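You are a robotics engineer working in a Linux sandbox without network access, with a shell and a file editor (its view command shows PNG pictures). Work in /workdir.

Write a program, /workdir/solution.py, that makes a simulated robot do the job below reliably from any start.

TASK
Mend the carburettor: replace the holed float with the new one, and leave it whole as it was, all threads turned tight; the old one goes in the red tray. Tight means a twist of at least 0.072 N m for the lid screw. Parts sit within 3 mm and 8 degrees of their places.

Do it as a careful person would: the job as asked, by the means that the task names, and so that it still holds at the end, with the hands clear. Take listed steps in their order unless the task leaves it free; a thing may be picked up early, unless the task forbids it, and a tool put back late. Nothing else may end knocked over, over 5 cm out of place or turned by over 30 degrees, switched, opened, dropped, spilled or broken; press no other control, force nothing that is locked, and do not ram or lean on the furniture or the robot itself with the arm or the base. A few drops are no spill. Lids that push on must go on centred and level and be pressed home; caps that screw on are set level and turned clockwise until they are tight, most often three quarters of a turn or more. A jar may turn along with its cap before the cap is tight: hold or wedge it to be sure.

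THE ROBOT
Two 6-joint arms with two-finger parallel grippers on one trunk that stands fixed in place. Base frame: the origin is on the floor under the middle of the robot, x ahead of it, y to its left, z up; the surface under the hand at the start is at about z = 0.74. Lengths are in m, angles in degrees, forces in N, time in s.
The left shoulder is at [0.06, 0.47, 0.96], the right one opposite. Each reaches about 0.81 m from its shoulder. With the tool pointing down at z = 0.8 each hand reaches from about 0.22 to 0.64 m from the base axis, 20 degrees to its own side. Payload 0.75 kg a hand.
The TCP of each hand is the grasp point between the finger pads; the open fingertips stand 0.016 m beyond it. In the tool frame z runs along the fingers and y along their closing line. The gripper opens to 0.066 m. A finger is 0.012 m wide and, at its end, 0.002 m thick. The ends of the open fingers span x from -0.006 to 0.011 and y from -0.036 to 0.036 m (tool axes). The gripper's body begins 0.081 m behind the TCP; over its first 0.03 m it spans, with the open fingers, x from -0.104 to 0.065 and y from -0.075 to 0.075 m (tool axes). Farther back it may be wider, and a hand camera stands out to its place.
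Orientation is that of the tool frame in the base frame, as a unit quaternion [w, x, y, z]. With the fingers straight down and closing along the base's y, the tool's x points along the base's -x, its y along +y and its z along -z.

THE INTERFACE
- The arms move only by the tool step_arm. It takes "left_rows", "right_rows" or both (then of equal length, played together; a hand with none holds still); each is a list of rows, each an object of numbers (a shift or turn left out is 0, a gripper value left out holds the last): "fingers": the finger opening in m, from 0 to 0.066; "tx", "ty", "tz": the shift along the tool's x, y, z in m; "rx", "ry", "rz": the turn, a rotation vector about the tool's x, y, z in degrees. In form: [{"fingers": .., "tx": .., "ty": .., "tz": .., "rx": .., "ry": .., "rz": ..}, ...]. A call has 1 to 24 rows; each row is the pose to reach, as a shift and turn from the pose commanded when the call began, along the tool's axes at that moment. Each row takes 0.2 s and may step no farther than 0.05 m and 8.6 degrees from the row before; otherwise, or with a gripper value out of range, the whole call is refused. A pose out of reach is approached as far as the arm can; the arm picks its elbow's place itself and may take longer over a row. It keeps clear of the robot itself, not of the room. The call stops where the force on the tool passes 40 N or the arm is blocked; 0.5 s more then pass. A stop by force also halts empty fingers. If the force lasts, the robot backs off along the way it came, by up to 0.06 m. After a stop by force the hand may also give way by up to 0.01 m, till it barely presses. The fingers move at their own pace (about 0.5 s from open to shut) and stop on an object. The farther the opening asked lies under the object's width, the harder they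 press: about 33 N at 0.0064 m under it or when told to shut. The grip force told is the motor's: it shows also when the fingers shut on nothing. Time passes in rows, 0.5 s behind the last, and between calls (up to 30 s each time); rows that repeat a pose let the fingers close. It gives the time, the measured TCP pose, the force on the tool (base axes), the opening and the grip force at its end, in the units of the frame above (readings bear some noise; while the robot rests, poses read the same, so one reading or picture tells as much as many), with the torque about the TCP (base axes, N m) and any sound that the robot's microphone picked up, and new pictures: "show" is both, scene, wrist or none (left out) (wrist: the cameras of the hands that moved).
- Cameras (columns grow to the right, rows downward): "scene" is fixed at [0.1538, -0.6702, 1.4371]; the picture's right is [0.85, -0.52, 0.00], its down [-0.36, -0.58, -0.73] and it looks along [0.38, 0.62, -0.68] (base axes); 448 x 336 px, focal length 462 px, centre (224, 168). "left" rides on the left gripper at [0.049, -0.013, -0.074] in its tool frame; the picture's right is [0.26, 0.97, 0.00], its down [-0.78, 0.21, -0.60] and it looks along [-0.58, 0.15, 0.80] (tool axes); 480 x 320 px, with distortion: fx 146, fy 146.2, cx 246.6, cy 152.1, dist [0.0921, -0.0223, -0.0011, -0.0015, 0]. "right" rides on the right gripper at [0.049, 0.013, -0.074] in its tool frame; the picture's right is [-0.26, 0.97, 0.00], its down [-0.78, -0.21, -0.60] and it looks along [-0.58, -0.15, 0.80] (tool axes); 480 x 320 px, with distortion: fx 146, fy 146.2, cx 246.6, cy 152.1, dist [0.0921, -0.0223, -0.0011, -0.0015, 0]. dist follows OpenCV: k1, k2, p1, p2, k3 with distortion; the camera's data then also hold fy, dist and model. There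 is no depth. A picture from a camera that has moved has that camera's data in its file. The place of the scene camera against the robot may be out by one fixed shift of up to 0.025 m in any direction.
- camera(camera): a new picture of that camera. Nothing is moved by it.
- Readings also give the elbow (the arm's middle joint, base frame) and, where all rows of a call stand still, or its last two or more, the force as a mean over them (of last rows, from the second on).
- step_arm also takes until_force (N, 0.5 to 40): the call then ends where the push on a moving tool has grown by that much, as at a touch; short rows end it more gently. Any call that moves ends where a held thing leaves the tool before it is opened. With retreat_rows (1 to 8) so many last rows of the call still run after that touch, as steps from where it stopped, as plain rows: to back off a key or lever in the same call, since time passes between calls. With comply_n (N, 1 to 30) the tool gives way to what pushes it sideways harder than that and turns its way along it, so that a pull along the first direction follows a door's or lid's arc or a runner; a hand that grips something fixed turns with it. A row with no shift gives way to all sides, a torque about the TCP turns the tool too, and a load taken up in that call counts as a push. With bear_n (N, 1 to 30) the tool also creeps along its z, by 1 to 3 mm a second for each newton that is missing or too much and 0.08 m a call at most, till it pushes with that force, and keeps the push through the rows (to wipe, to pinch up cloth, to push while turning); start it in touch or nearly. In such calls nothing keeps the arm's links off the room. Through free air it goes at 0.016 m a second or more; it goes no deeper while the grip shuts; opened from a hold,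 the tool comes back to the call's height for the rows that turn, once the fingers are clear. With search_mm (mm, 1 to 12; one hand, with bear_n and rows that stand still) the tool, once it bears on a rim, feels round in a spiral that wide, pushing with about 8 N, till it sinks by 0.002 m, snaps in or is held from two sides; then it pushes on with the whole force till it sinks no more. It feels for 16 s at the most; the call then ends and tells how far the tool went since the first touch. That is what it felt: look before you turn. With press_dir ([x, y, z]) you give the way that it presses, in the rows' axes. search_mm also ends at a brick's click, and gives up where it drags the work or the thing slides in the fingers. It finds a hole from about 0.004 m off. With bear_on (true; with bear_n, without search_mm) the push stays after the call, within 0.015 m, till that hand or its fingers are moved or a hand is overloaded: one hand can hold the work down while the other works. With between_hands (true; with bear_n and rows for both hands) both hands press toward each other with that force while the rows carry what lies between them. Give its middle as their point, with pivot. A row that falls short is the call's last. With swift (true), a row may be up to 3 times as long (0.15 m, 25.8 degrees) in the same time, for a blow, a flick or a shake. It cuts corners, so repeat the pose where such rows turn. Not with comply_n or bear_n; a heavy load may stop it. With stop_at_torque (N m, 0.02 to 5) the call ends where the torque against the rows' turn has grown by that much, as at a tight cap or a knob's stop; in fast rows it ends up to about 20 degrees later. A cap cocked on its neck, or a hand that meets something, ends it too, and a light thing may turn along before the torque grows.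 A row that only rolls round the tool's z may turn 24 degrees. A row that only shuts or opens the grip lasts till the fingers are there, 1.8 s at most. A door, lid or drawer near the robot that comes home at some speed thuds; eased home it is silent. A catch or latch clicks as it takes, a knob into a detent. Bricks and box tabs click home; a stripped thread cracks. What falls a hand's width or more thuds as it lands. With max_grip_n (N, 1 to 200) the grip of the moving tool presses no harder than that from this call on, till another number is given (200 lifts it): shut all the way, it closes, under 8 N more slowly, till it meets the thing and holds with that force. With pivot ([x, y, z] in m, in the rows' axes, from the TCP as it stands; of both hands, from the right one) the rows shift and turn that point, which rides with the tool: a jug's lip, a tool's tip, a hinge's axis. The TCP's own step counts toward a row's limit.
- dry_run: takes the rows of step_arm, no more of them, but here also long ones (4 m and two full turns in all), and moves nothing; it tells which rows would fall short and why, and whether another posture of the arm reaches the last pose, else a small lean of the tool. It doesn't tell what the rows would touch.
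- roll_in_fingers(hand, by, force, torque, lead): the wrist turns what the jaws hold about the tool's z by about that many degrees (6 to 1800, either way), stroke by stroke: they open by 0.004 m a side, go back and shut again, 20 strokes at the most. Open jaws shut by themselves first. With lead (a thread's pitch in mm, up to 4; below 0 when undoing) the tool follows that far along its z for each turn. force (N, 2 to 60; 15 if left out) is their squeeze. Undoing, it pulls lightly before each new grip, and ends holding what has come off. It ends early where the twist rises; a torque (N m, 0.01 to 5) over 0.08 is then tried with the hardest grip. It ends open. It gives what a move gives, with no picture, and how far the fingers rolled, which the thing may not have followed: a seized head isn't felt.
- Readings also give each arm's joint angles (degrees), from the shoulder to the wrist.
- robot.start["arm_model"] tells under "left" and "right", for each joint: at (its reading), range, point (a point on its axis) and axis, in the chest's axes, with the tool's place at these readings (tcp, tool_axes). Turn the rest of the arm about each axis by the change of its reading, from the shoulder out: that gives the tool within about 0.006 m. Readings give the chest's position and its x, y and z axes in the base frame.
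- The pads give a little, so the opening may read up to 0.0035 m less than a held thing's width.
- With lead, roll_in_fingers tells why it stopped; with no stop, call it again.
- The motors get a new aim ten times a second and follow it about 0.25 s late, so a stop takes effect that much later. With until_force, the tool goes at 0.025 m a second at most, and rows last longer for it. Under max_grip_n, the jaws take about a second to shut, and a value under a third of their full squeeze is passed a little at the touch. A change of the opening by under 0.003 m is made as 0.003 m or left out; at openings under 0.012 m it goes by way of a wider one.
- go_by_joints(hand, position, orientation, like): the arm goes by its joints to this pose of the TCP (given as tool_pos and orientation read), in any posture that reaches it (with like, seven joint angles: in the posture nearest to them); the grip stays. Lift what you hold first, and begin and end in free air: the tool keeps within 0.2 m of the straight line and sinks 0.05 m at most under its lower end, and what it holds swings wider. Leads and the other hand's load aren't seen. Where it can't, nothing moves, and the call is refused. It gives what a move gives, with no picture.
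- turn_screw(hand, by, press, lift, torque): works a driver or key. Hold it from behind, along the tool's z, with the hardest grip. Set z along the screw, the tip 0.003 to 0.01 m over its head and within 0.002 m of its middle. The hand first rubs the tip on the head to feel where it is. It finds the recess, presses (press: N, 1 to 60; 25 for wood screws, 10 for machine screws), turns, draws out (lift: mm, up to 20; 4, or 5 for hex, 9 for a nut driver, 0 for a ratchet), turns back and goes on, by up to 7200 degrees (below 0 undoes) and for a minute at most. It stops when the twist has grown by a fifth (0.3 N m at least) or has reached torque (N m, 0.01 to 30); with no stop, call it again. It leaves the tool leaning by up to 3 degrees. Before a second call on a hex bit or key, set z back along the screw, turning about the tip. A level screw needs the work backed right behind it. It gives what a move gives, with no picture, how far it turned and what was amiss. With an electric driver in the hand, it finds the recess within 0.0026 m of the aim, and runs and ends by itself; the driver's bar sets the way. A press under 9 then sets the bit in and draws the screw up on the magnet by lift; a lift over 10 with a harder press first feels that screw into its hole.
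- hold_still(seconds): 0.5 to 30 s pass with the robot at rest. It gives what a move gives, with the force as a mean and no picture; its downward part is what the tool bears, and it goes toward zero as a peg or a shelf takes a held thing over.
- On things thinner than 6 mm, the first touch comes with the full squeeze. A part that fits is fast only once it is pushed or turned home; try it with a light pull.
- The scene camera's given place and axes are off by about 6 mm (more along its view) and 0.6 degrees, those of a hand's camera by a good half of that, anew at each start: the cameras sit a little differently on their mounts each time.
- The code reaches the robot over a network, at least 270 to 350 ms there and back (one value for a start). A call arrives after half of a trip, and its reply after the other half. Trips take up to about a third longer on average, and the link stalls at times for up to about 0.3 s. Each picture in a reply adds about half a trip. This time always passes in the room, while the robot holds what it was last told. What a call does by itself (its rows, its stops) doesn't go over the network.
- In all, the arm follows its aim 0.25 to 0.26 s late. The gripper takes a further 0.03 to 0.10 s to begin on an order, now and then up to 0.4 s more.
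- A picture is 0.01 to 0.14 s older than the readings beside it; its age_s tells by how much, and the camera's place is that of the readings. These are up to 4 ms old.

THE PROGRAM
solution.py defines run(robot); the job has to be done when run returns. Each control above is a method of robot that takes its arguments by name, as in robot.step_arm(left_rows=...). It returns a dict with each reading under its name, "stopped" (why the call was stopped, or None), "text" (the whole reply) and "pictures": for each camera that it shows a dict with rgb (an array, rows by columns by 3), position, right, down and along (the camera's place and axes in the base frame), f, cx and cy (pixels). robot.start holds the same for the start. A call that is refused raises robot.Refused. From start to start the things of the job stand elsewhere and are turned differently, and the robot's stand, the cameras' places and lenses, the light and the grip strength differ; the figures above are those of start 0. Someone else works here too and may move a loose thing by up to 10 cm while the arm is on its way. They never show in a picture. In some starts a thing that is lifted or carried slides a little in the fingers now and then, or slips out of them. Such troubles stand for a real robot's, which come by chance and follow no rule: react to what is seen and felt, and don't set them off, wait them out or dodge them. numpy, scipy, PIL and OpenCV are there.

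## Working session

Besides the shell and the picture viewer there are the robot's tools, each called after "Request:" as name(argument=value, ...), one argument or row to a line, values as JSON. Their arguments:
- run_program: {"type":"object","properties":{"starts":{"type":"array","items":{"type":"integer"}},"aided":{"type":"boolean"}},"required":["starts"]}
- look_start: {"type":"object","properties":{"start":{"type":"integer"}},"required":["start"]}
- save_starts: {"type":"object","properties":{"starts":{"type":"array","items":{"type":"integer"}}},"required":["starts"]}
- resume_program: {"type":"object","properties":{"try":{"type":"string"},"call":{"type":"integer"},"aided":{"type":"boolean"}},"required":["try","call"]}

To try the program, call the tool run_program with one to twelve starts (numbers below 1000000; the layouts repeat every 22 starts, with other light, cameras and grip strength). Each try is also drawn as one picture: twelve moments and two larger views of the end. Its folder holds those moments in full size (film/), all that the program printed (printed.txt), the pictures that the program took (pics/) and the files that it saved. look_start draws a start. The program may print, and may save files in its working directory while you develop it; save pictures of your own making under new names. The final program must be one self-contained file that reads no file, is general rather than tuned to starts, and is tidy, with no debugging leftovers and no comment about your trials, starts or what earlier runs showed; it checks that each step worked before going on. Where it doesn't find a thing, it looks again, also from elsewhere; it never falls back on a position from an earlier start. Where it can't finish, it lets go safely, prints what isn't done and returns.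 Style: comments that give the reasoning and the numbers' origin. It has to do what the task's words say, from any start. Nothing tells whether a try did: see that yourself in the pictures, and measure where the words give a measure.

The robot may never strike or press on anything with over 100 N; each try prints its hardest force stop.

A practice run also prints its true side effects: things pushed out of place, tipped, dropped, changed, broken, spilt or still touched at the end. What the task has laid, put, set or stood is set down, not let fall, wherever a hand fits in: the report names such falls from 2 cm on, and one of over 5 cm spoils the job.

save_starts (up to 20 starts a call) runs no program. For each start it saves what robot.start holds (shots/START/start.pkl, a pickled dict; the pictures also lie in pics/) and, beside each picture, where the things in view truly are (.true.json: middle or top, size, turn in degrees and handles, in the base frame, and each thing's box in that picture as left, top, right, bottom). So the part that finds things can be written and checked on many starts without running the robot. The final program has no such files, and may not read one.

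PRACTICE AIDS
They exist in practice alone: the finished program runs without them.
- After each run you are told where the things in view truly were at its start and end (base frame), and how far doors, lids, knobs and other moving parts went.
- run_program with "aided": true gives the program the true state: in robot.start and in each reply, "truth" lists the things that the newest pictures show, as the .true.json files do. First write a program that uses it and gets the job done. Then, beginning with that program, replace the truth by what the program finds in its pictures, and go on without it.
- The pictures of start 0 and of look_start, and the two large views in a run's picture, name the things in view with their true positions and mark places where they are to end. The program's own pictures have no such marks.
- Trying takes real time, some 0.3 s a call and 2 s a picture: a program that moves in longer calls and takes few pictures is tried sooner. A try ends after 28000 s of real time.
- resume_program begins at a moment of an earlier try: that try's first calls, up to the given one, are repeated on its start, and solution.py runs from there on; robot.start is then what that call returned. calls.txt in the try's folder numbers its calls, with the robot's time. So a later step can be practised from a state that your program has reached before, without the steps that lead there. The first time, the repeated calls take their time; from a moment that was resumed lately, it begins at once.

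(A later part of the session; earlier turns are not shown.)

```bash
cd /workdir && head -8 runs/037_start0/printed.txt; cat > tools/crops.py <<'EOF'
import sys,cv2,numpy as np
out,cols,sc,box=sys.argv[1],int(sys.argv[2]),int(sys.argv[3]),list(map(int,sys.argv[4].split(',')))
ims=[]
for f in sys.argv[5:]:
    im=cv2.imread(f)[box[1]:box[3],box[0]:box[2]]; im=(255*(im/255.)**.8).astype(np.uint8)
    im=cv2.resize(im,None,fx=sc,fy=sc,interpolation=cv2.INTER_CUBIC); cv2.putText(im,f.split('/')[-1][:-4],(2,12),0,.45,(0,255,255)); ims.append(np.pad(im,((0,2),(0,2),(0,0))))
while len(ims)%cols: ims.append(ims[0]*0)
cv2.imwrite(out,np.vstack([np.hstack(ims[i:i+cols]) for i in range(0,len(ims),cols)]))
EOF
python tools/crops.py view/z.png 10 7 234,68,260,98 runs/037_start0/l{0..29}.png
```

```text
0 [-0.2  0.3  4.4] [1.8 1.9 0.3] [7.1 5.6 4.6] foot 74 88 51.0
1 [-0.  -3.2  2.4] [ 0.6 -1.9 -3.8] [1.5 0.6 8.3] foot 70 89 17.0
2 [-0.3  1.6  3.3] [0.8 2.3 0.2] [7.7 5.2 5.1] foot 74 89 27.0
3 [ 0.3 -0.   3.4] [ 0.8 -0.4 -3.7] [7.4 5.7 3.1] foot 70 90 9.0
4 [0.5 0.5 3.8] [2.2 2.5 0.2] [6.3 5.4 8.5] foot 74 90 -10.0
5 [ 0.2 -0.2  3.6] [ 1.8 -2.5 -4.2] [ 4.3  2.3 -0.1] foot 69 90 -90.0
6 [ 0.5 -2.3  2.4] [ 1.5 -1.6 -5.5] [2.8 1.7 0.9] foot 68 91 -110.0
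7 [ 1.5 -0.   4.1] [ 0.6 -1.1 -5.2] [8.5 6.8 1.7] foot 69 90 -101.0
```

View /workdir/view/z.png

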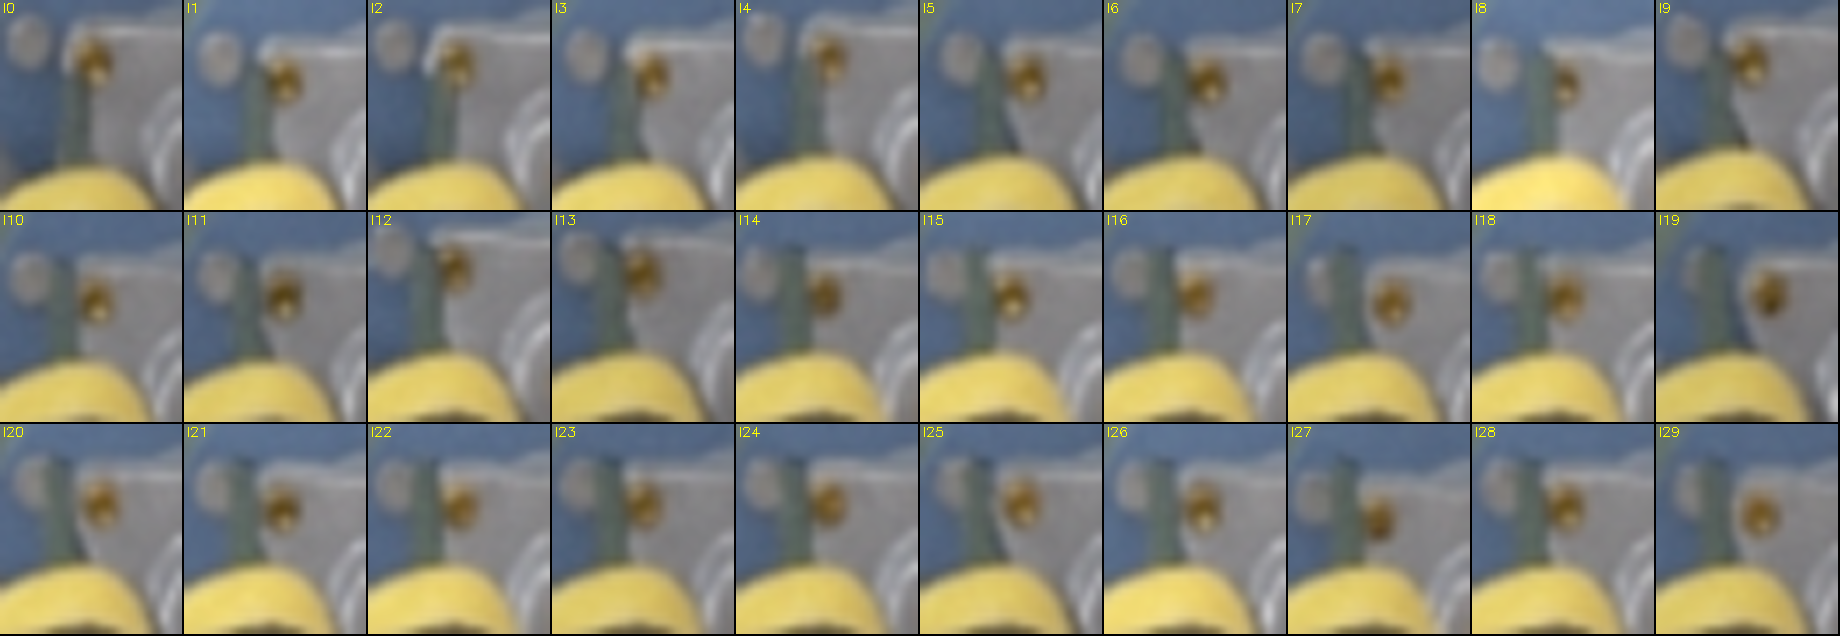

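```bash
cd /workdir; ls; ls src exp tools runs; wc -l src/* exp/* tools/*; cat src/a_geometry.py src/b_vision.py
```

```text
exp
pics
runs
shots
solution.py
src
start0
tools
view
exp:
dbg.py
e1.py
e10.py
e11.py
e12.py
e13.py
e14.py
e15.py
e16.py
e17.py
e18.py
e19.py
e2.py
e20.py
e21.py
e22.py
e22base.py
e23.py
e24.py
e25.py
e26.py
e27.py
e28.py
e29.py
e3.py
e30.py
e31.py
e32.py
e4.py
e5.py
e6.py
e7.py
e8.py
e9.py
lib.py
sb.py
sd.py

runs:
002_start1
003_start0
004_start1
004_start12
004_start2
004_start6
005_start0
006_start0
007_start0
008_start0
009_start0
010_start0
011_start0
012_start0
013_start0
014_start0
015_start0
016_start0
017_start0
018_start0
019_start0
020_start0
021_start0
022_start0
023_start0
024_start0
025_start0
026_start0
027_start0
028_start0
029_start0
030_start0
030_start1
030_start12
030_start2
030_start22
030_start23
030_start24
030_start28
030_start34
030_start44
030_start45
030_start6
031_start0
032_start0
033_start0
034_start0
035_start0
036_start0
037_start0

src:
a_geometry.py
b_vision.py
c_models.py
d_arm.py

tools:
ba0.py
carbfit.pkl
carbfit.py
carbfit.txt
col.py
core.py
crops.py
fing0.py
fing1.pkl
fing1.py
geo.py
jan.py
kcal.py
mk.py
mont.py
t1.py
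t2.py
t3.py
t4.py
t5.py
tab.py
tmount.py
zoom.py
     63 src/a_geometry.py
    243 src/b_vision.py
    127 src/c_models.py
    246 src/d_arm.py
     89 exp/dbg.py
     19 exp/e1.py
     24 exp/e10.py
     20 exp/e11.py
     10 exp/e12.py
     17 exp/e13.py
     18 exp/e14.py
     13 exp/e15.py
     36 exp/e16.py
     21 exp/e17.py
     23 exp/e18.py
     25 exp/e19.py
     23 exp/e2.py
     45 exp/e20.py
     41 exp/e21.py
     43 exp/e22.py
     41 exp/e22base.py
     23 exp/e23.py
     46 exp/e24.py
     56 exp/e25.py
     21 exp/e26.py
     25 exp/e27.py
     40 exp/e28.py
     48 exp/e29.py
     30 exp/e3.py
     47 exp/e30.py
     41 exp/e31.py
     43 exp/e32.py
     13 exp/e4.py
     21 exp/e5.py
     18 exp/e6.py
     20 exp/e7.py
     19 exp/e8.py
     29 exp/e9.py
     47 exp/lib.py
     25 exp/sb.py
     30 exp/sd.py
     25 tools/ba0.py
   5862 tools/carbfit.pkl
     93 tools/carbfit.py
    156 tools/carbfit.txt
     15 tools/col.py
     26 tools/core.py
      8 tools/crops.py
     26 tools/fing0.py
      6 tools/fing1.pkl
     74 tools/fing1.py
     13 tools/geo.py
     26 tools/jan.py
     37 tools/kcal.py
      7 tools/mk.py
     20 tools/mont.py
     28 tools/t1.py
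     12 tools/t2.py
     14 tools/t3.py
     15 tools/t4.py
     16 tools/t5.py
      9 tools/tab.py
      9 tools/tmount.py
     18 tools/zoom.py
   8344 total
import cv2
import numpy as np
from scipy.spatial import ConvexHull
from scipy.spatial.transform import Rotation

MM = 0.001


# ------------------------------------------------------------------ geometry

def pose(rot=np.eye(3), at=(0.0, 0.0, 0.0)):
    T = np.eye(4)
    T[:3, :3], T[:3, 3] = rot, at
    return T


def shift(x=0.0, y=0.0, z=0.0):
    return pose(at=(x, y, z))


def turn(axis, degrees):
    """Rotation about "x", "y", "z" or a given direction, as a pose."""
    axis = np.eye(3)["xyz".index(axis)] if isinstance(axis, str) else unit(axis)
    return pose(Rotation.from_rotvec(axis * np.radians(degrees)).as_matrix())


def small_move(six):
    """Pose from a rotation vector (radians) and a shift."""
    return pose(Rotation.from_rotvec(six[:3]).as_matrix(), six[3:])


def as_six(T):
    return np.r_[Rotation.from_matrix(T[:3, :3]).as_rotvec(), T[:3, 3]]


def inverse(T):
    return pose(T[:3, :3].T, -T[:3, :3].T @ T[:3, 3])


def apply(T, points):
    return np.asarray(points, float) @ T[:3, :3].T + T[:3, 3]


def unit(v):
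    v = np.asarray(v, float)
    return v / np.maximum(np.linalg.norm(v, axis=-1, keepdims=True), 1e-12)


def angle_of(T):
    return float(np.degrees(np.linalg.norm(as_six(T)[:3])))


def tilt_of(T):
    """Angle between the z axis of a pose and that of its frame, in degrees."""
    return float(np.degrees(np.arccos(np.clip(T[2, 2], -1, 1))))


def yaw_of(T):
    return float(np.degrees(np.arctan2(T[1, 0] - T[0, 1], T[0, 0] + T[1, 1])))


def wrap(degrees, period=360.0):
    return (degrees + period / 2) % period - period / 2


# ------------------------------------------------------------------ pictures

# Typical colours as (log red/green, log blue/green). Only differences between
# them are used, so brightness and a camera's colour cast drop out.
CHROMA = {
    "bench": (-0.17, -0.12), "blue": (-0.25, 0.30), "grey": (0.0, 0.03),
    "brass": (0.20, -0.85), "red": (1.00, -0.10), "wood": (0.17, -0.22),
}


def chroma(rgb):
    logs = np.log(rgb + 10.0)  # the offset keeps the grain of dark pixels small
    return np.stack([logs[..., 0] - logs[..., 1], logs[..., 2] - logs[..., 1]], -1)


class Picture:
    """One picture with its lens, and the camera's place by the readings."""

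    def __init__(self, data):
        self.rgb = np.asarray(data["rgb"], np.float32)
        self.focal = np.array([data["f"], data.get("fy", data["f"])], float)
        self.centre = np.array([data["cx"], data["cy"]], float)
        self.dist = np.array(data.get("dist", np.zeros(5)), float)
        self.size = np.array(self.rgb.shape[1::-1])
        u, _, vt = np.linalg.svd(np.stack([data["right"], data["down"], data["along"]], 1))
        self.read = pose(u @ vt, data["position"])

    def project(self, points):
        """Pixels of points given in the camera's frame."""
        depth = np.maximum(points[..., 2], 1e-4)
        x, y = points[..., 0] / depth, points[..., 1] / depth
        k1, k2, p1, p2, k3 = self.dist
        r2 = np.minimum(x * x + y * y, 4.0)  # the lens formula folds back beyond
        gain = 1 + r2 * (k1 + r2 * (k2 + r2 * k3))
        bent = [x * gain + 2 * p1 * x * y + p2 * (r2 + 2 * x * x),
                y * gain + 2 * p2 * x * y + p1 * (r2 + 2 * y * y)]
        return np.stack(bent, -1) * self.focal + self.centre

    def rays(self, pixels):
        """Directions (with z = 1) of pixels in the camera's frame."""
        pixels = np.asarray(pixels, float)
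        rays = np.concatenate([(pixels - self.centre) / self.focal, np.ones(pixels.shape[:-1] + (1,))], -1)
        for _ in range(8):
            rays[..., :2] += 0.9 * (pixels - self.project(rays)) / self.focal
        return rays

    def shows(self, pixels, margin=3):
        return np.all((pixels > margin) & (pixels < self.size - 1 - margin), -1)

    def sample(self, pixels, image=None):
        """Values at a two-dimensional array of pixels."""
        pixels = pixels.astype(np.float32)
        image = self.rgb if image is None else image
        return cv2.remap(image, pixels[..., 0], pixels[..., 1], cv2.INTER_LINEAR,
                         borderMode=cv2.BORDER_REPLICATE)

    def profiles(self, pixels, normals, offsets):
        """Colours across an edge, averaged over three pixels along it."""
        line = pixels[:, None] + normals[:, None] * offsets[None, :, None]
        along = (normals[:, ::-1] * (1, -1))[:, None]
        return sum(self.sample(line + k * along) for k in (-1, 0, 1)) / 3


class Solid:
    """A convex piece of a thing, in the thing's frame.

    Its colour is a key of CHROMA, or None where it only hides what is behind.
    """

    def __init__(self, points, colour=None, outline=True):
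        self.points = np.asarray(points, float) * MM
        self.colour = colour
        self.outline = outline and colour is not None
        self.planes = np.unique(ConvexHull(self.points).equations.round(7), axis=0)

    def depth(self, origin, rays):
        """How far along each ray the solid begins; infinite where it is missed."""
        slope = rays @ self.planes[:, :3].T
        room = -(self.planes[:, :3] @ origin + self.planes[:, 3])
        reach = room / np.where(np.abs(slope) < 1e-12, 1e-12, slope)
        enter = np.where(slope < 0, reach, 0.0).max(1)
        leave = np.where(slope >= 0, reach, np.inf).min(1)
        return np.where(enter < leave, enter, np.inf)


def ring(radius, z, x=0.0, y=0.0, sides=32, phase=0.0):
    a = np.radians(phase) + np.arange(sides) * 2 * np.pi / sides
    return np.c_[x + radius * np.cos(a), y + radius * np.sin(a), np.full(sides, float(z))]


def drum(radius, low, high, x=0.0, y=0.0, sides=32, phase=0.0):
    return np.vstack([ring(radius, z, x, y, sides, phase) for z in (low, high)])


def box(xs, ys, zs):
    return np.array([(x, y, z) for x in xs for y in ys for z in zs], float)


def first_hits(rays, solids):
    """Index of the solid that each ray meets first, or -1. Solids: (solid, pose in camera)."""
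    depths = [solid.depth(inverse(T)[:3, 3], rays @ T[:3, :3]) for solid, T in solids]
    return np.where(np.isfinite(np.min(depths, 0)), np.argmin(depths, 0), -1), np.min(depths, 0)


def silhouette(picture, solid, T, spacing):
    """Samples on the outline of a solid at pose T: corner pairs, shares between them, normals."""
    points = apply(T, solid.points)
    if points[:, 2].min() < 0.005:
        return np.zeros((0, 2), int), np.zeros(0), np.zeros((0, 2))
    flat = points[:, :2] / points[:, 2:]
    hull = ConvexHull(flat).vertices
    pairs = np.c_[hull, np.roll(hull, -1)]
    lengths = np.linalg.norm(flat[pairs[:, 1]] - flat[pairs[:, 0]], axis=1) * picture.focal[0]
    ends = np.cumsum(lengths)
    at = np.linspace(0, ends[-1], int(np.clip(ends[-1] / spacing, 12, 400)), endpoint=False) + 1e-6
    side = np.searchsorted(ends, at)
    pairs, share = pairs[side], 1 - (ends[side] - at) / lengths[side]
    a, b = points[pairs[:, 0]], points[pairs[:, 1]]
    spot = a + (b - a) * share[:, None]
    along = unit(picture.project(spot + 1e-5 * unit(b - a)) - picture.project(spot))
    return pairs, share, along[:, ::-1] * (1, -1)


def on_solid(solid, pairs, share):
    a, b = solid.points[pairs[:, 0]], solid.points[pairs[:, 1]]
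    return a + (b - a) * share[:, None]


def peak_offsets(curves, index, step):
    """Where between the samples the peak at each index lies, by a parabola."""
    rows = np.arange(len(index))
    a, b, c = curves[rows, index - 1], curves[rows, index], curves[rows, index + 1]
    return step * np.clip(0.5 * (a - c) / np.minimum(a - 2 * b + c, -1e-9), -1, 1)


def find_edges(picture, pixels, normals, contrast, reach):
    """Offsets along the normals to where the colour changes by about `contrast`.

    Chroma picks the right edge, since shadows and highlights hardly show in it.
    Blur biases chroma toward the darker side, so the exact place is then taken
    from the plain colours, which blur mixes evenly.
    """
    offsets = np.arange(-reach - 4, reach + 4.01, 0.5)
    colours = picture.profiles(pixels, normals, offsets)
    size = np.linalg.norm(contrast, axis=1)
    inner = (chroma(colours) * (contrast / size[:, None] ** 2)[:, None]).sum(2)
    inner = cv2.blur(inner, (3, 1))
    drop = np.zeros_like(inner)
    drop[:, 3:-3] = inner[:, :-6] - inner[:, 6:]
    liking = np.where(np.abs(offsets) <= reach, 1 - 0.4 * (offsets / reach) ** 2, 0)
    index = np.argmax(np.maximum(drop, 0) * liking + 1e-9 * liking, 1)
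    rows = np.arange(len(index))
    found = drop[rows, index] > 0.22
    step = unit(colours[rows, index - 4] - colours[rows, index + 4])
    mixed = (colours * step[:, None]).sum(2)
    fall = np.zeros_like(mixed)
    fall[:, 2:-2] = mixed[:, :-4] - mixed[:, 4:]
    near = np.abs(offsets[None] - offsets[index][:, None]) <= 1.01
    index = np.argmax(np.where(near, fall, -np.inf), 1)
    return offsets[index] + peak_offsets(fall, index, 0.5), found


def outline_points(picture, solids, count, reach, spacing=3.0):
    """Match the outlines of the first `count` solids with edges in the picture.

    Only stretches count that are in sight and stand against another colour.
    Returns, for each such sample, its solid, corner pair and share, the pixel
    of the matching edge, the normal there, and whether an edge was found.
    """
    parts = []
    for k, (solid, T) in enumerate(solids[:count]):
        if solid.outline:
            pairs, share, normals = silhouette(picture, solid, T, spacing)
            parts.append((np.full(len(share), k), pairs, share, normals, apply(T, on_solid(solid, pairs, share))))
    owner, pairs, share, normals, points = (np.concatenate(column) for column in zip(*parts))
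    pixels = picture.project(points)
    colours = np.array([CHROMA.get(solid.colour, (np.nan, np.nan)) for solid, _ in solids] + [CHROMA["bench"]])
    good = picture.shows(pixels, 5)
    if good.any():
        inside, _ = first_hits(picture.rays(pixels - 0.7 * normals), solids)
        deeper, _ = first_hits(picture.rays(pixels - 2.0 * normals), solids)
        outside, behind = first_hits(picture.rays(pixels + 0.7 * normals), solids)
        farther, _ = first_hits(picture.rays(pixels + 2.5 * normals), solids)
        contrast = colours[owner] - colours[outside]
        good &= (inside == owner) & (behind > points[:, 2] - 0.002) & (np.linalg.norm(contrast, axis=1) > 0.1)
        good &= np.all(colours[deeper] == colours[owner], 1) & np.all(colours[farther] == colours[outside], 1)
    owner, pairs, share, normals, pixels = (a[good] for a in (owner, pairs, share, normals, pixels))
    if not good.any():
        return owner, pairs, share, pixels, normals, np.zeros(0, bool)
    offsets, found = find_edges(picture, pixels, normals, contrast[good], reach)
    return owner, pairs, share, pixels + normals * offsets[:, None], normals, found


class Fit:
    """Outcome of laying a model on a picture."""

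    def __init__(self, values, information, pull, matched, seen):
        self.values = values            # the fitted unknowns
        self.information = information  # what the edges alone tell of them ...
        self.pull = pull                # ... as normal equations about `values`
        self.matched = matched          # outline samples with an edge within a pixel
        self.seen = seen                # outline samples in sight
        self.share = matched / max(seen, 1)


def robust_steps(misses, values, prior, scale, steps=4):
    """Gauss-Newton steps on pixel misses, with Cauchy weights against wrong matches."""
    for _ in range(steps):
        miss = misses(values)
        slopes = np.array([(misses(values + 1e-6 * e) - miss) / 1e-6 for e in np.eye(len(values))]).T
        # Neighbouring samples err alike, so about four of them count as one.
        weighted = slopes.T / (4 * (scale ** 2 + miss ** 2))
        information, pull = weighted @ slopes, -weighted @ miss
        step = np.linalg.solve(information + prior, pull - prior @ values)
        values = values + step
    return values, information, pull - information @ step


def fit_model(picture, solids, place, spread, others=(), reaches=(4, 3, 2), start=None):
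    """Fit the unknowns of place(unknowns), the pose of `solids` in the camera's frame.

    The unknowns are expected about zero with covariance (or deviations) `spread`.
    `others` are solids with known poses that hide the model or stand behind it.
    """
    spread = np.asarray(spread, float)
    prior = np.linalg.inv(spread if spread.ndim == 2 else np.diag(spread ** 2))
    values = np.zeros(len(prior)) if start is None else np.asarray(start, float)
    for reach in reaches:
        scene = [(solid, place(values)) for solid in solids] + list(others)
        owner, pairs, share, edges, normals, found = outline_points(picture, scene, len(solids), reach)
        if found.sum() < 5:
            return Fit(values, np.zeros_like(prior), np.zeros_like(values), 0, len(found))
        points = np.zeros((len(owner), 3))
        for k in set(owner):
            points[owner == k] = on_solid(solids[k], pairs[owner == k], share[owner == k])

        def misses(v):
            return ((picture.project(apply(place(v), points)) - edges) * normals).sum(1)[found]

        values, information, pull = robust_steps(misses, values, prior, max(0.4, reach / 5))
    return Fit(values, information, pull, int((np.abs(misses(values)) < 1).sum()), len(found))
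```

```bash
cd /workdir; cat src/c_models.py src/d_arm.py
```

```text
# -------------------------------------------------------------------- models
# Sizes in mm, measured by fitting these shapes to close pictures from many sides.
# The work frame has its origin on the bench under the middle of the float
# chamber, x toward the brass cap, y along the lid's two screws and z up.

RIM = 64.0         # top of the chamber's flange, where the lid lies
LID_TOP = 5.0      # above the rim: the face under the screw heads
BOSS_TOP = 25.0    # above the rim: the boss that the lid is lifted by
SCREW_Y = 31.0     # the screws stand this far to either side
HEAD_HEIGHT = 4.0


def diamond(radius, ear, low, high):
    return np.vstack([drum(radius, low, high)] + [drum(ear, low, high, 0, y, 16) for y in (-SCREW_Y, SCREW_Y)])


def pipe(*stations):
    """Part of the air passage, along y, from (radius, y) stations."""
    return np.vstack([ring(r, y, 52, 46, 16)[:, [0, 2, 1]] for r, y in stations])


BODY = [
    Solid(box((-36, 81), (-51.9, 61.2), (0, 4.7)), "blue"),
    *[Solid(drum(5.9, 4.7, 8.8, x, y, 12), "grey") for x in (-25.5, 15.6) for y in (-41.5, 51)],
    Solid(box((32.8, 71.8), (42.5, 51.4), (4.7, 64)), "blue"),
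    Solid(drum(15, 4.7, 26), "blue", outline=False),
    Solid(drum(23.2, 25.4, 53), "grey"),
    Solid(diamond(23.5, 6.7, 53, RIM), "grey"),
    Solid(drum(14.8, 80.1, 86.8, 52.1, -0.3), "brass"),
    Solid(drum(2.8, 86, 99, 52, 0, 8), "brass", outline=False),
    Solid(drum(12.5, 45, 81, 52, 0, 16), "grey", outline=False),
    Solid(pipe((15.5, 42), (15.5, -25))),
    Solid(pipe((15.5, -22), (21, -44))),
    Solid(box((15, 45), (-9, 9), (30, 52))),
]

# The lid's frame lies in its under face.
LID = [
    Solid(diamond(23.5, 7, 0, LID_TOP), "grey"),
    Solid(drum(11.5, LID_TOP, BOSS_TOP), "grey"),
    Solid(drum(3.5, BOSS_TOP, 36, sides=16), "brass", outline=False),
]
SEAT = shift(z=RIM * MM)


def screw_head(side, lift=0.0):
    """A screw's head in the lid's frame."""
    low, y = LID_TOP + lift, side * SCREW_Y
    return Solid(np.vstack([drum(4.2, low, low + 2.8, 0, y, 16), ring(3, low + 5, 0, y, 16)]), "brass")


def moved(solids, T):
    return [Solid(apply(T, s.points) / MM, s.colour, s.outline) for s in solids]


# A finger in the tool's frame, with its pad in the plane y = 0.
TIP = 16 * MM  # the fingertips stand this far beyond the TCP
FINGER_EDGES = MM * np.array([
    [(9.1, 3.2, 13.1), (14.1, 13.0, -11.0)],    # along its back
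    [(6.5, 0.2, 16.0), (0.9, 0.1, 15.8)],       # across its tip
    [(-1.9, 0.2, 13.8), (-16.0, 4.1, -26.0)],   # along its pad, far from the camera
])
FINGER_HULLS = [
    np.vstack([box((-2, 9.5), (-1, 3), (17,)), box((-16, 17), (2, 18), (-20,))]),
    np.vstack([box((-16, 17), (2, 18), (-20,)), box((-24, 26), (5, 45), (-42,)), box((25,), (4, 45), (-25,))]),
    box((-30, 26), (4, 45), (-42, -80)),
]
FINGERS = {side: [Solid(hull * (1, side, 1)) for hull in FINGER_HULLS] for side in (-1, 1)}


def finger_outline(picture, mount, opening):
    """Points along the fingers' straight edges (tool frame), with their outward normals in the picture."""
    points, normals = [], []
    to_camera = inverse(mount)
    for side in (-1, 1):
        for (a, b), count, outward in zip(FINGER_EDGES, (14, 4, 20), (-side, side, side)):
            line = (np.linspace(a, b, count) + (0, opening / 2, 0)) * (1, side, 1)
            along = unit(np.gradient(picture.project(apply(to_camera, line)), axis=0))
            points.append(line)
            normals.append(along[:, ::-1] * (-1, 1) * outward)
    return np.vstack(points), np.vstack(normals)


def fit_mount(nominal, shots):
    """Find the camera's true place on the hand from (picture, opening) shots of the fingers.

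    The fingers are darker than nearly everything behind them. Returns the mount
    and the share of their outline that was matched.
    """
    def mount_of(values):
        return shift(*values[3:]) @ nominal @ small_move(np.r_[values[:3], 0, 0, 0])

    # A mount is off by up to about 10 mm, too far to match edges at once: try a grid first.
    steps = np.arange(-12, 12.1, 1.5) * MM
    grid = np.stack(np.meshgrid(steps, steps, steps), -1).reshape(-1, 3)
    score = -(grid ** 2).sum(1) / (12 * MM) ** 2
    for picture, opening in shots:
        points, normals = finger_outline(picture, nominal, opening)
        pixels = picture.project(apply(inverse(nominal), points[None] - grid[:, None]))
        light = cv2.GaussianBlur(np.log(picture.rgb.mean(2) + 15), (0, 0), 1.0)
        rise = picture.sample(pixels + 2 * normals, light) - picture.sample(pixels - 2 * normals, light)
        score += np.clip(rise, -0.1, 0.4).sum(1)
    values = np.r_[0, 0, 0, grid[np.argmax(score)]]

    prior = np.diag(1 / np.array([np.radians(0.3)] * 3 + [4 * MM] * 3) ** 2)
    for reach in (4, 3, 2, 2):
        matches = []
        for picture, opening in shots:
            points, normals = finger_outline(picture, mount_of(values), opening)
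            pixels = picture.project(apply(inverse(mount_of(values)), points))
            offsets = np.arange(-reach - 1.5, reach + 1.51, 0.5)
            light = picture.profiles(pixels, normals, offsets).mean(2)
            rise = light[:, 4:] - light[:, :-4]
            index = np.argmax(rise[:, 1:-1], 1) + 1
            edges = pixels + normals * (offsets[index + 2] + peak_offsets(rise, index, 0.5))[:, None]
            found = picture.shows(pixels) & (rise.max(1) > 6)
            matches.append((picture, points[found], edges[found], normals[found]))

        def misses(v):
            to_camera = inverse(mount_of(v))
            return np.concatenate([((picture.project(apply(to_camera, points)) - edges) * normals).sum(1)
                                   for picture, points, edges, normals in matches])

        values, _, _ = robust_steps(misses, values, prior, reach / 8)
    return mount_of(values), (np.abs(misses(values)) < 0.7).sum() / (len(shots) * len(points))


# ----------------------------------------------------------------------- arms

DOWN = pose(np.diag([-1.0, 1.0, -1.0]))  # fingers down, closing along y, camera on the robot's side
OPEN = 0.066
BENCH_HEIGHT = 0.74


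class Failure(Exception):
    """A step of the job that could not be done."""


class Arm:
    """One arm: its kinematics, what its readings are off by, and its joints' friction.

    All poses given to it and by it are true poses of the tool in the work frame.
    """

    JOINTS = [0, 1, 3, 4, 5, 6]  # the third of the seven listed joints is fixed
    # A joint stays put until its aim leads it by this many degrees (seen in 1 mm steps to and fro).
    DEAD_BAND = np.array([0.33, 0.68, 0.52, 0.10, 0.12, 0.05])
    # What the readings are off by: six joint offsets (degrees), a shift, and a
    # small turn and shift of the tool that holds only nearby.
    NEARBY = np.array([np.radians(0.2)] * 3 + [0.5 * MM] * 3)
    DOUBT = np.r_[1.0, 1.0, 1.0, 2.5, 2.5, 2.5, [12 * MM] * 3, NEARBY]

    def __init__(self, robot, hand):
        self.robot, self.hand = robot, hand
        model = robot.start["arm_model"][hand]
        chest = pose(np.array(robot.start["chest axes"], float).T, robot.start["chest position"])
        self.axes = unit(np.array(model["axis"])[self.JOINTS] @ chest[:3, :3].T)
        self.pivots = apply(chest, np.array(model["point"])[self.JOINTS])
        self.zero = np.array(model["at"])[self.JOINTS]
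        self.limits = np.array(model["range"])[self.JOINTS]
        u, _, vt = np.linalg.svd(np.array(model["tool_axes"]).T)
        self.rest = chest @ pose(u @ vt, model["tcp"])
        self.origin = np.array([0.0, 0.0, BENCH_HEIGHT])  # of the work frame, in the base frame
        self.error = np.zeros(15)
        self.doubt = np.diag(self.DOUBT ** 2)
        self.lead = np.zeros(6)  # of each joint's aim over the joint
        self.read = None
        self.take(robot.start)
        self.mount = inverse(self.read) @ Picture(robot.start["pictures"][hand]).read
        self.nominal_mount = self.mount

    # -- kinematics

    def forward(self, joints):
        """Tool pose in the base frame, and its turn and shift (tool axes) per degree of each joint."""
        turns = Rotation.from_rotvec(self.axes * np.radians(joints - self.zero)[:, None]).as_matrix()
        T, axes, pivots = np.eye(4), [], []
        for rot, axis, pivot in zip(turns, self.axes, self.pivots):
            axes.append(T[:3, :3] @ axis)
            pivots.append(apply(T, pivot))
            T = T @ pose(rot, pivot - rot @ pivot)
        T = T @ self.rest
        slopes = np.c_[axes @ T[:3, :3], np.cross(axes, T[:3, 3] - pivots) @ T[:3, :3]]
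        return T, np.radians(slopes.T)

    def solve(self, T, joints):
        """Joints for a tool pose in the base frame, from a guess; None if there are none."""
        weight = np.array([0.2] * 3 + [1.0] * 3)
        for _ in range(40):
            here, slopes = self.forward(joints)
            miss, slopes = as_six(inverse(here) @ T) * weight, slopes * weight[:, None]
            if np.linalg.norm(miss) < 2e-5:
                return joints
            step = np.linalg.solve(slopes.T @ slopes + 1e-9 * np.eye(6), slopes.T @ miss)
            joints = joints + step * min(1.0, 20 / np.abs(step).max())
            joints[2] = max(joints[2], self.limits[2, 0])  # the elbow stays bent upward
        return None

    def posture(self, target):
        """Joints for a target, or None unless they are well within their ranges."""
        goal = shift(*(self.origin - self.error[6:9])) @ target
        bearing = goal[:2, 3] - self.pivots[0, :2]
        waist = np.degrees(np.arctan2(bearing[1], bearing[0]))
        roll = wrap(waist - yaw_of(target @ DOWN))
        sense = np.sign(self.axes[0, 2])  # the left arm counts these two joints the other way round
        joints = self.solve(goal, np.array([sense * waist, 40, 60, 0, 80, sense * roll]))
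        if joints is None:
            return None
        joints = joints - self.error[:6]
        # A nearly straight elbow can hardly be steered, and the robot stops it at about 12 degrees.
        low, high = self.limits[:, 0] + (3, 3, 16, 3, 3, 4), self.limits[:, 1] - (3, 3, 3, 3, 3, 4)
        return joints if np.all((joints > low) & (joints < high)) else None

    # -- readings

    def take(self, reply):
        before = self.read
        w, x, y, z = reply[self.hand + "_orientation"]
        self.read = pose(Rotation.from_quat([x, y, z, w]).as_matrix(), reply[self.hand + "_tool_pos"])
        self.joints = np.array(reply[self.hand + "_joint angles"], float)[self.JOINTS]
        self.opening = reply[self.hand + "_gripper_width"]
        self.grip = reply[self.hand + "_grasp_force"]
        self.force = np.array(reply.get(self.hand + "_mean force", reply[self.hand + "_ft_force"]), float)
        self.reply = reply
        if before is not None:
            # The part of the error that holds only nearby fades over some 6 cm or 60 degrees.
            way = inverse(before) @ self.read
            kept = np.exp(-np.linalg.norm(way[:3, 3]) / 0.06 - angle_of(way) / 60 - 0.05)
            fade = np.r_[np.ones(9), np.full(6, kept)]
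            self.error = self.error * fade
            self.doubt = self.doubt * np.outer(fade, fade) + np.diag((1 - fade ** 2) * self.DOUBT ** 2)

    def tool(self, error=None):
        """Where the tool truly is."""
        error = self.error if error is None else error
        bend = self.forward(self.joints + error[:6])[0] @ inverse(self.forward(self.joints)[0])
        return shift(*(error[6:9] - self.origin)) @ bend @ self.read @ small_move(error[9:])

    def camera(self):
        return self.tool() @ self.mount

    def fingers(self):
        """The fingers as solids in the camera's frame."""
        return [(solid, inverse(self.mount) @ shift(y=side * self.opening / 2))
                for side, solids in FINGERS.items() for solid in solids]

    def look(self):
        data = self.robot.camera(camera=self.hand)["pictures"][self.hand]
        return Picture(data)

    def locate(self, picture, solids, others=(), reaches=(4, 3, 2)):
        """Learn the tool's true pose from a picture of solids that stand in the work frame."""
        tool = self.tool()
        slopes = np.array([as_six(inverse(tool) @ self.tool(self.error + 1e-6 * e)) / 1e-6
                           for e in np.eye(15)]).T
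        fit = fit_model(picture, solids, lambda v: inverse(tool @ small_move(v) @ self.mount),
                        slopes @ self.doubt @ slopes.T, self.fingers() + list(others), reaches)
        if fit.matched >= 25 and fit.share >= 0.6:
            self.doubt = np.linalg.inv(np.linalg.inv(self.doubt) + slopes.T @ fit.information @ slopes)
            self.error = self.error + self.doubt @ slopes.T @ (fit.pull + fit.information @ fit.values)
            fit.used = True
        else:
            fit.used = False
        return fit

    # -- moves

    def play(self, rows, **options):
        reply = self.robot.step_arm(**{self.hand + "_rows": rows}, **options)
        self.take(reply)
        return reply

    def set_fingers(self, opening, rows=3, **options):
        return self.play([{"fingers": float(np.clip(opening, 0, OPEN))}] * rows, **options)

    def drive(self, path, leads, fingers=None, slack=0.0, **options):
        """Play joint changes `path`, with each joint's aim led by `leads`.

        `slack` is how many degrees a contact may hold a joint back beyond its friction.
        """
        joints, before = self.joints, self.read
        aim = inverse(self.forward(joints + self.lead)[0])
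        rows = []
        for change, lead in zip(path, leads):
            six = as_six(aim @ self.forward(joints + change + lead)[0])
            row = dict(zip(("rx", "ry", "rz", "tx", "ty", "tz"), map(float, np.r_[np.degrees(six[:3]), six[3:]])))
            if fingers is not None:
                row["fingers"] = float(fingers)
            rows.append(row)
        reply = self.play(rows, **options)
        if reply["stopped"]:
            self.lead = np.array(leads[-1], float)
        else:
            gone = self.solve(self.forward(joints)[0] @ inverse(before) @ self.read, self.joints)
            gone = (self.joints if gone is None else gone) - joints
            self.lead = np.clip(path[-1] + leads[-1] - gone, -self.DEAD_BAND - slack, self.DEAD_BAND + slack)
        return reply

    def move(self, target, fingers=None, pace=0.025, **options):
        """Go straight to a pose, `pace` metres a row at most, with the joints' friction taken up."""
        here = self.tool()
        way = as_six(inverse(here) @ target)
        length = max(np.linalg.norm(way[3:]) / pace, np.degrees(np.linalg.norm(way[:3])) / 6.5)
        if length > 18:
            reply = self.move(here @ small_move(way / 2), fingers, pace, **options)
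            return reply if reply["stopped"] else self.move(target, fingers, pace, **options)
        # The last rows are short, or the arm would slide on past its aim.
        steps = np.r_[np.ones(int(np.ceil(length))), 0.5, 0.2]
        first = self.joints + self.error[:6]
        start, joints = self.forward(first)[0], [first]
        for share in np.cumsum(steps) / steps.sum():
            joints.append(self.solve(start @ small_move(way * share), joints[-1]))
            if joints[-1] is None:
                raise Failure(f"the {self.hand} hand cannot reach that far")
        path = np.array(joints) - first
        pushes = np.diff(path, axis=0) / (steps / steps.sum())[:, None]
        leads = self.DEAD_BAND * np.clip(pushes / 0.05, -1, 1)
        return self.drive(path, np.vstack([leads[:1], leads]), fingers, **options)

    def miss(self, target):
        """Turn and shift from the tool to a target, in the tool's axes."""
        return as_six(inverse(self.tool()) @ target)

    def settle(self, target, aside=0.9 * MM, along=0.35 * MM, degrees=1.0, tries=10):
        """Creep up on a nearby pose, to within `aside` across the fingers and `along` them.

        The wrist has little friction, so it does the finest part. Even so a joint
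        slips by up to 0.3 degrees at a time, and several tries may be needed.
        """
        weight = 1 / np.array([np.radians(degrees)] * 3 + [aside, aside, along])
        for _ in range(tries):
            miss = self.miss(target) * weight
            if max(np.linalg.norm(miss[:3]), np.linalg.norm(miss[3:5]), abs(miss[5])) < 1:
                return True
            slopes = self.forward(self.joints)[1] * weight[:, None]
            options = []
            for heavy in np.ndindex(2, 2, 2):
                used = slopes * np.r_[heavy, 1, 1, 1]
                change = np.linalg.solve(used.T @ used + 0.01 * np.eye(6), used.T @ miss)
                options.append((np.sum((miss - used @ change) ** 2) + 0.2 * sum(heavy), change))
            change = 0.8 * min(options, key=lambda option: option[0])[1]
            lead = self.DEAD_BAND * np.clip(change / 0.04, -1, 1)
            self.drive([change * 0.3, change], [lead] * 2)
        return False

    def swivel(self, point, spot, degrees, fingers, pace=20.0, **options):
        """Set the fingers, then turn about the upright through the tool's `point`, which ends over `spot`.

        The wrist alone does it, leaning by a degree or so, so that the other joints stay put.
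        """
        first = self.joints + self.error[:6]
        here = self.tool()
        base = here @ inverse(self.forward(first)[0])

        def state(change):
            T = base @ self.forward(first + change)[0]
            return np.r_[apply(T, point)[:2] / MM, yaw_of(T @ inverse(here))]

        start, end = state(np.zeros(6)), np.r_[np.asarray(spot)[:2] / MM, degrees]
        path = [np.zeros(6)]
        for goal in np.linspace(start, end, int(np.ceil(abs(degrees) / pace)) + 1)[1:]:
            change = path[-1].copy()
            for _ in range(3):
                now = state(change)
                slopes = np.array([(state(change + 0.01 * e) - now) / 0.01 for e in np.eye(6)[3:]]).T
                change[3:] += np.linalg.solve(slopes, goal - now)
            path.append(change)
        leads = [np.r_[self.lead[:3], self.DEAD_BAND[3:] * np.clip(step[3:] / 0.05, -1, 1)]
                 for step in np.diff(path, axis=0)]
        return self.drive(path + path[-1:], [self.lead] + leads + leads[-1:], fingers, slack=1.0,
                          swift=pace > 8, **options)
```

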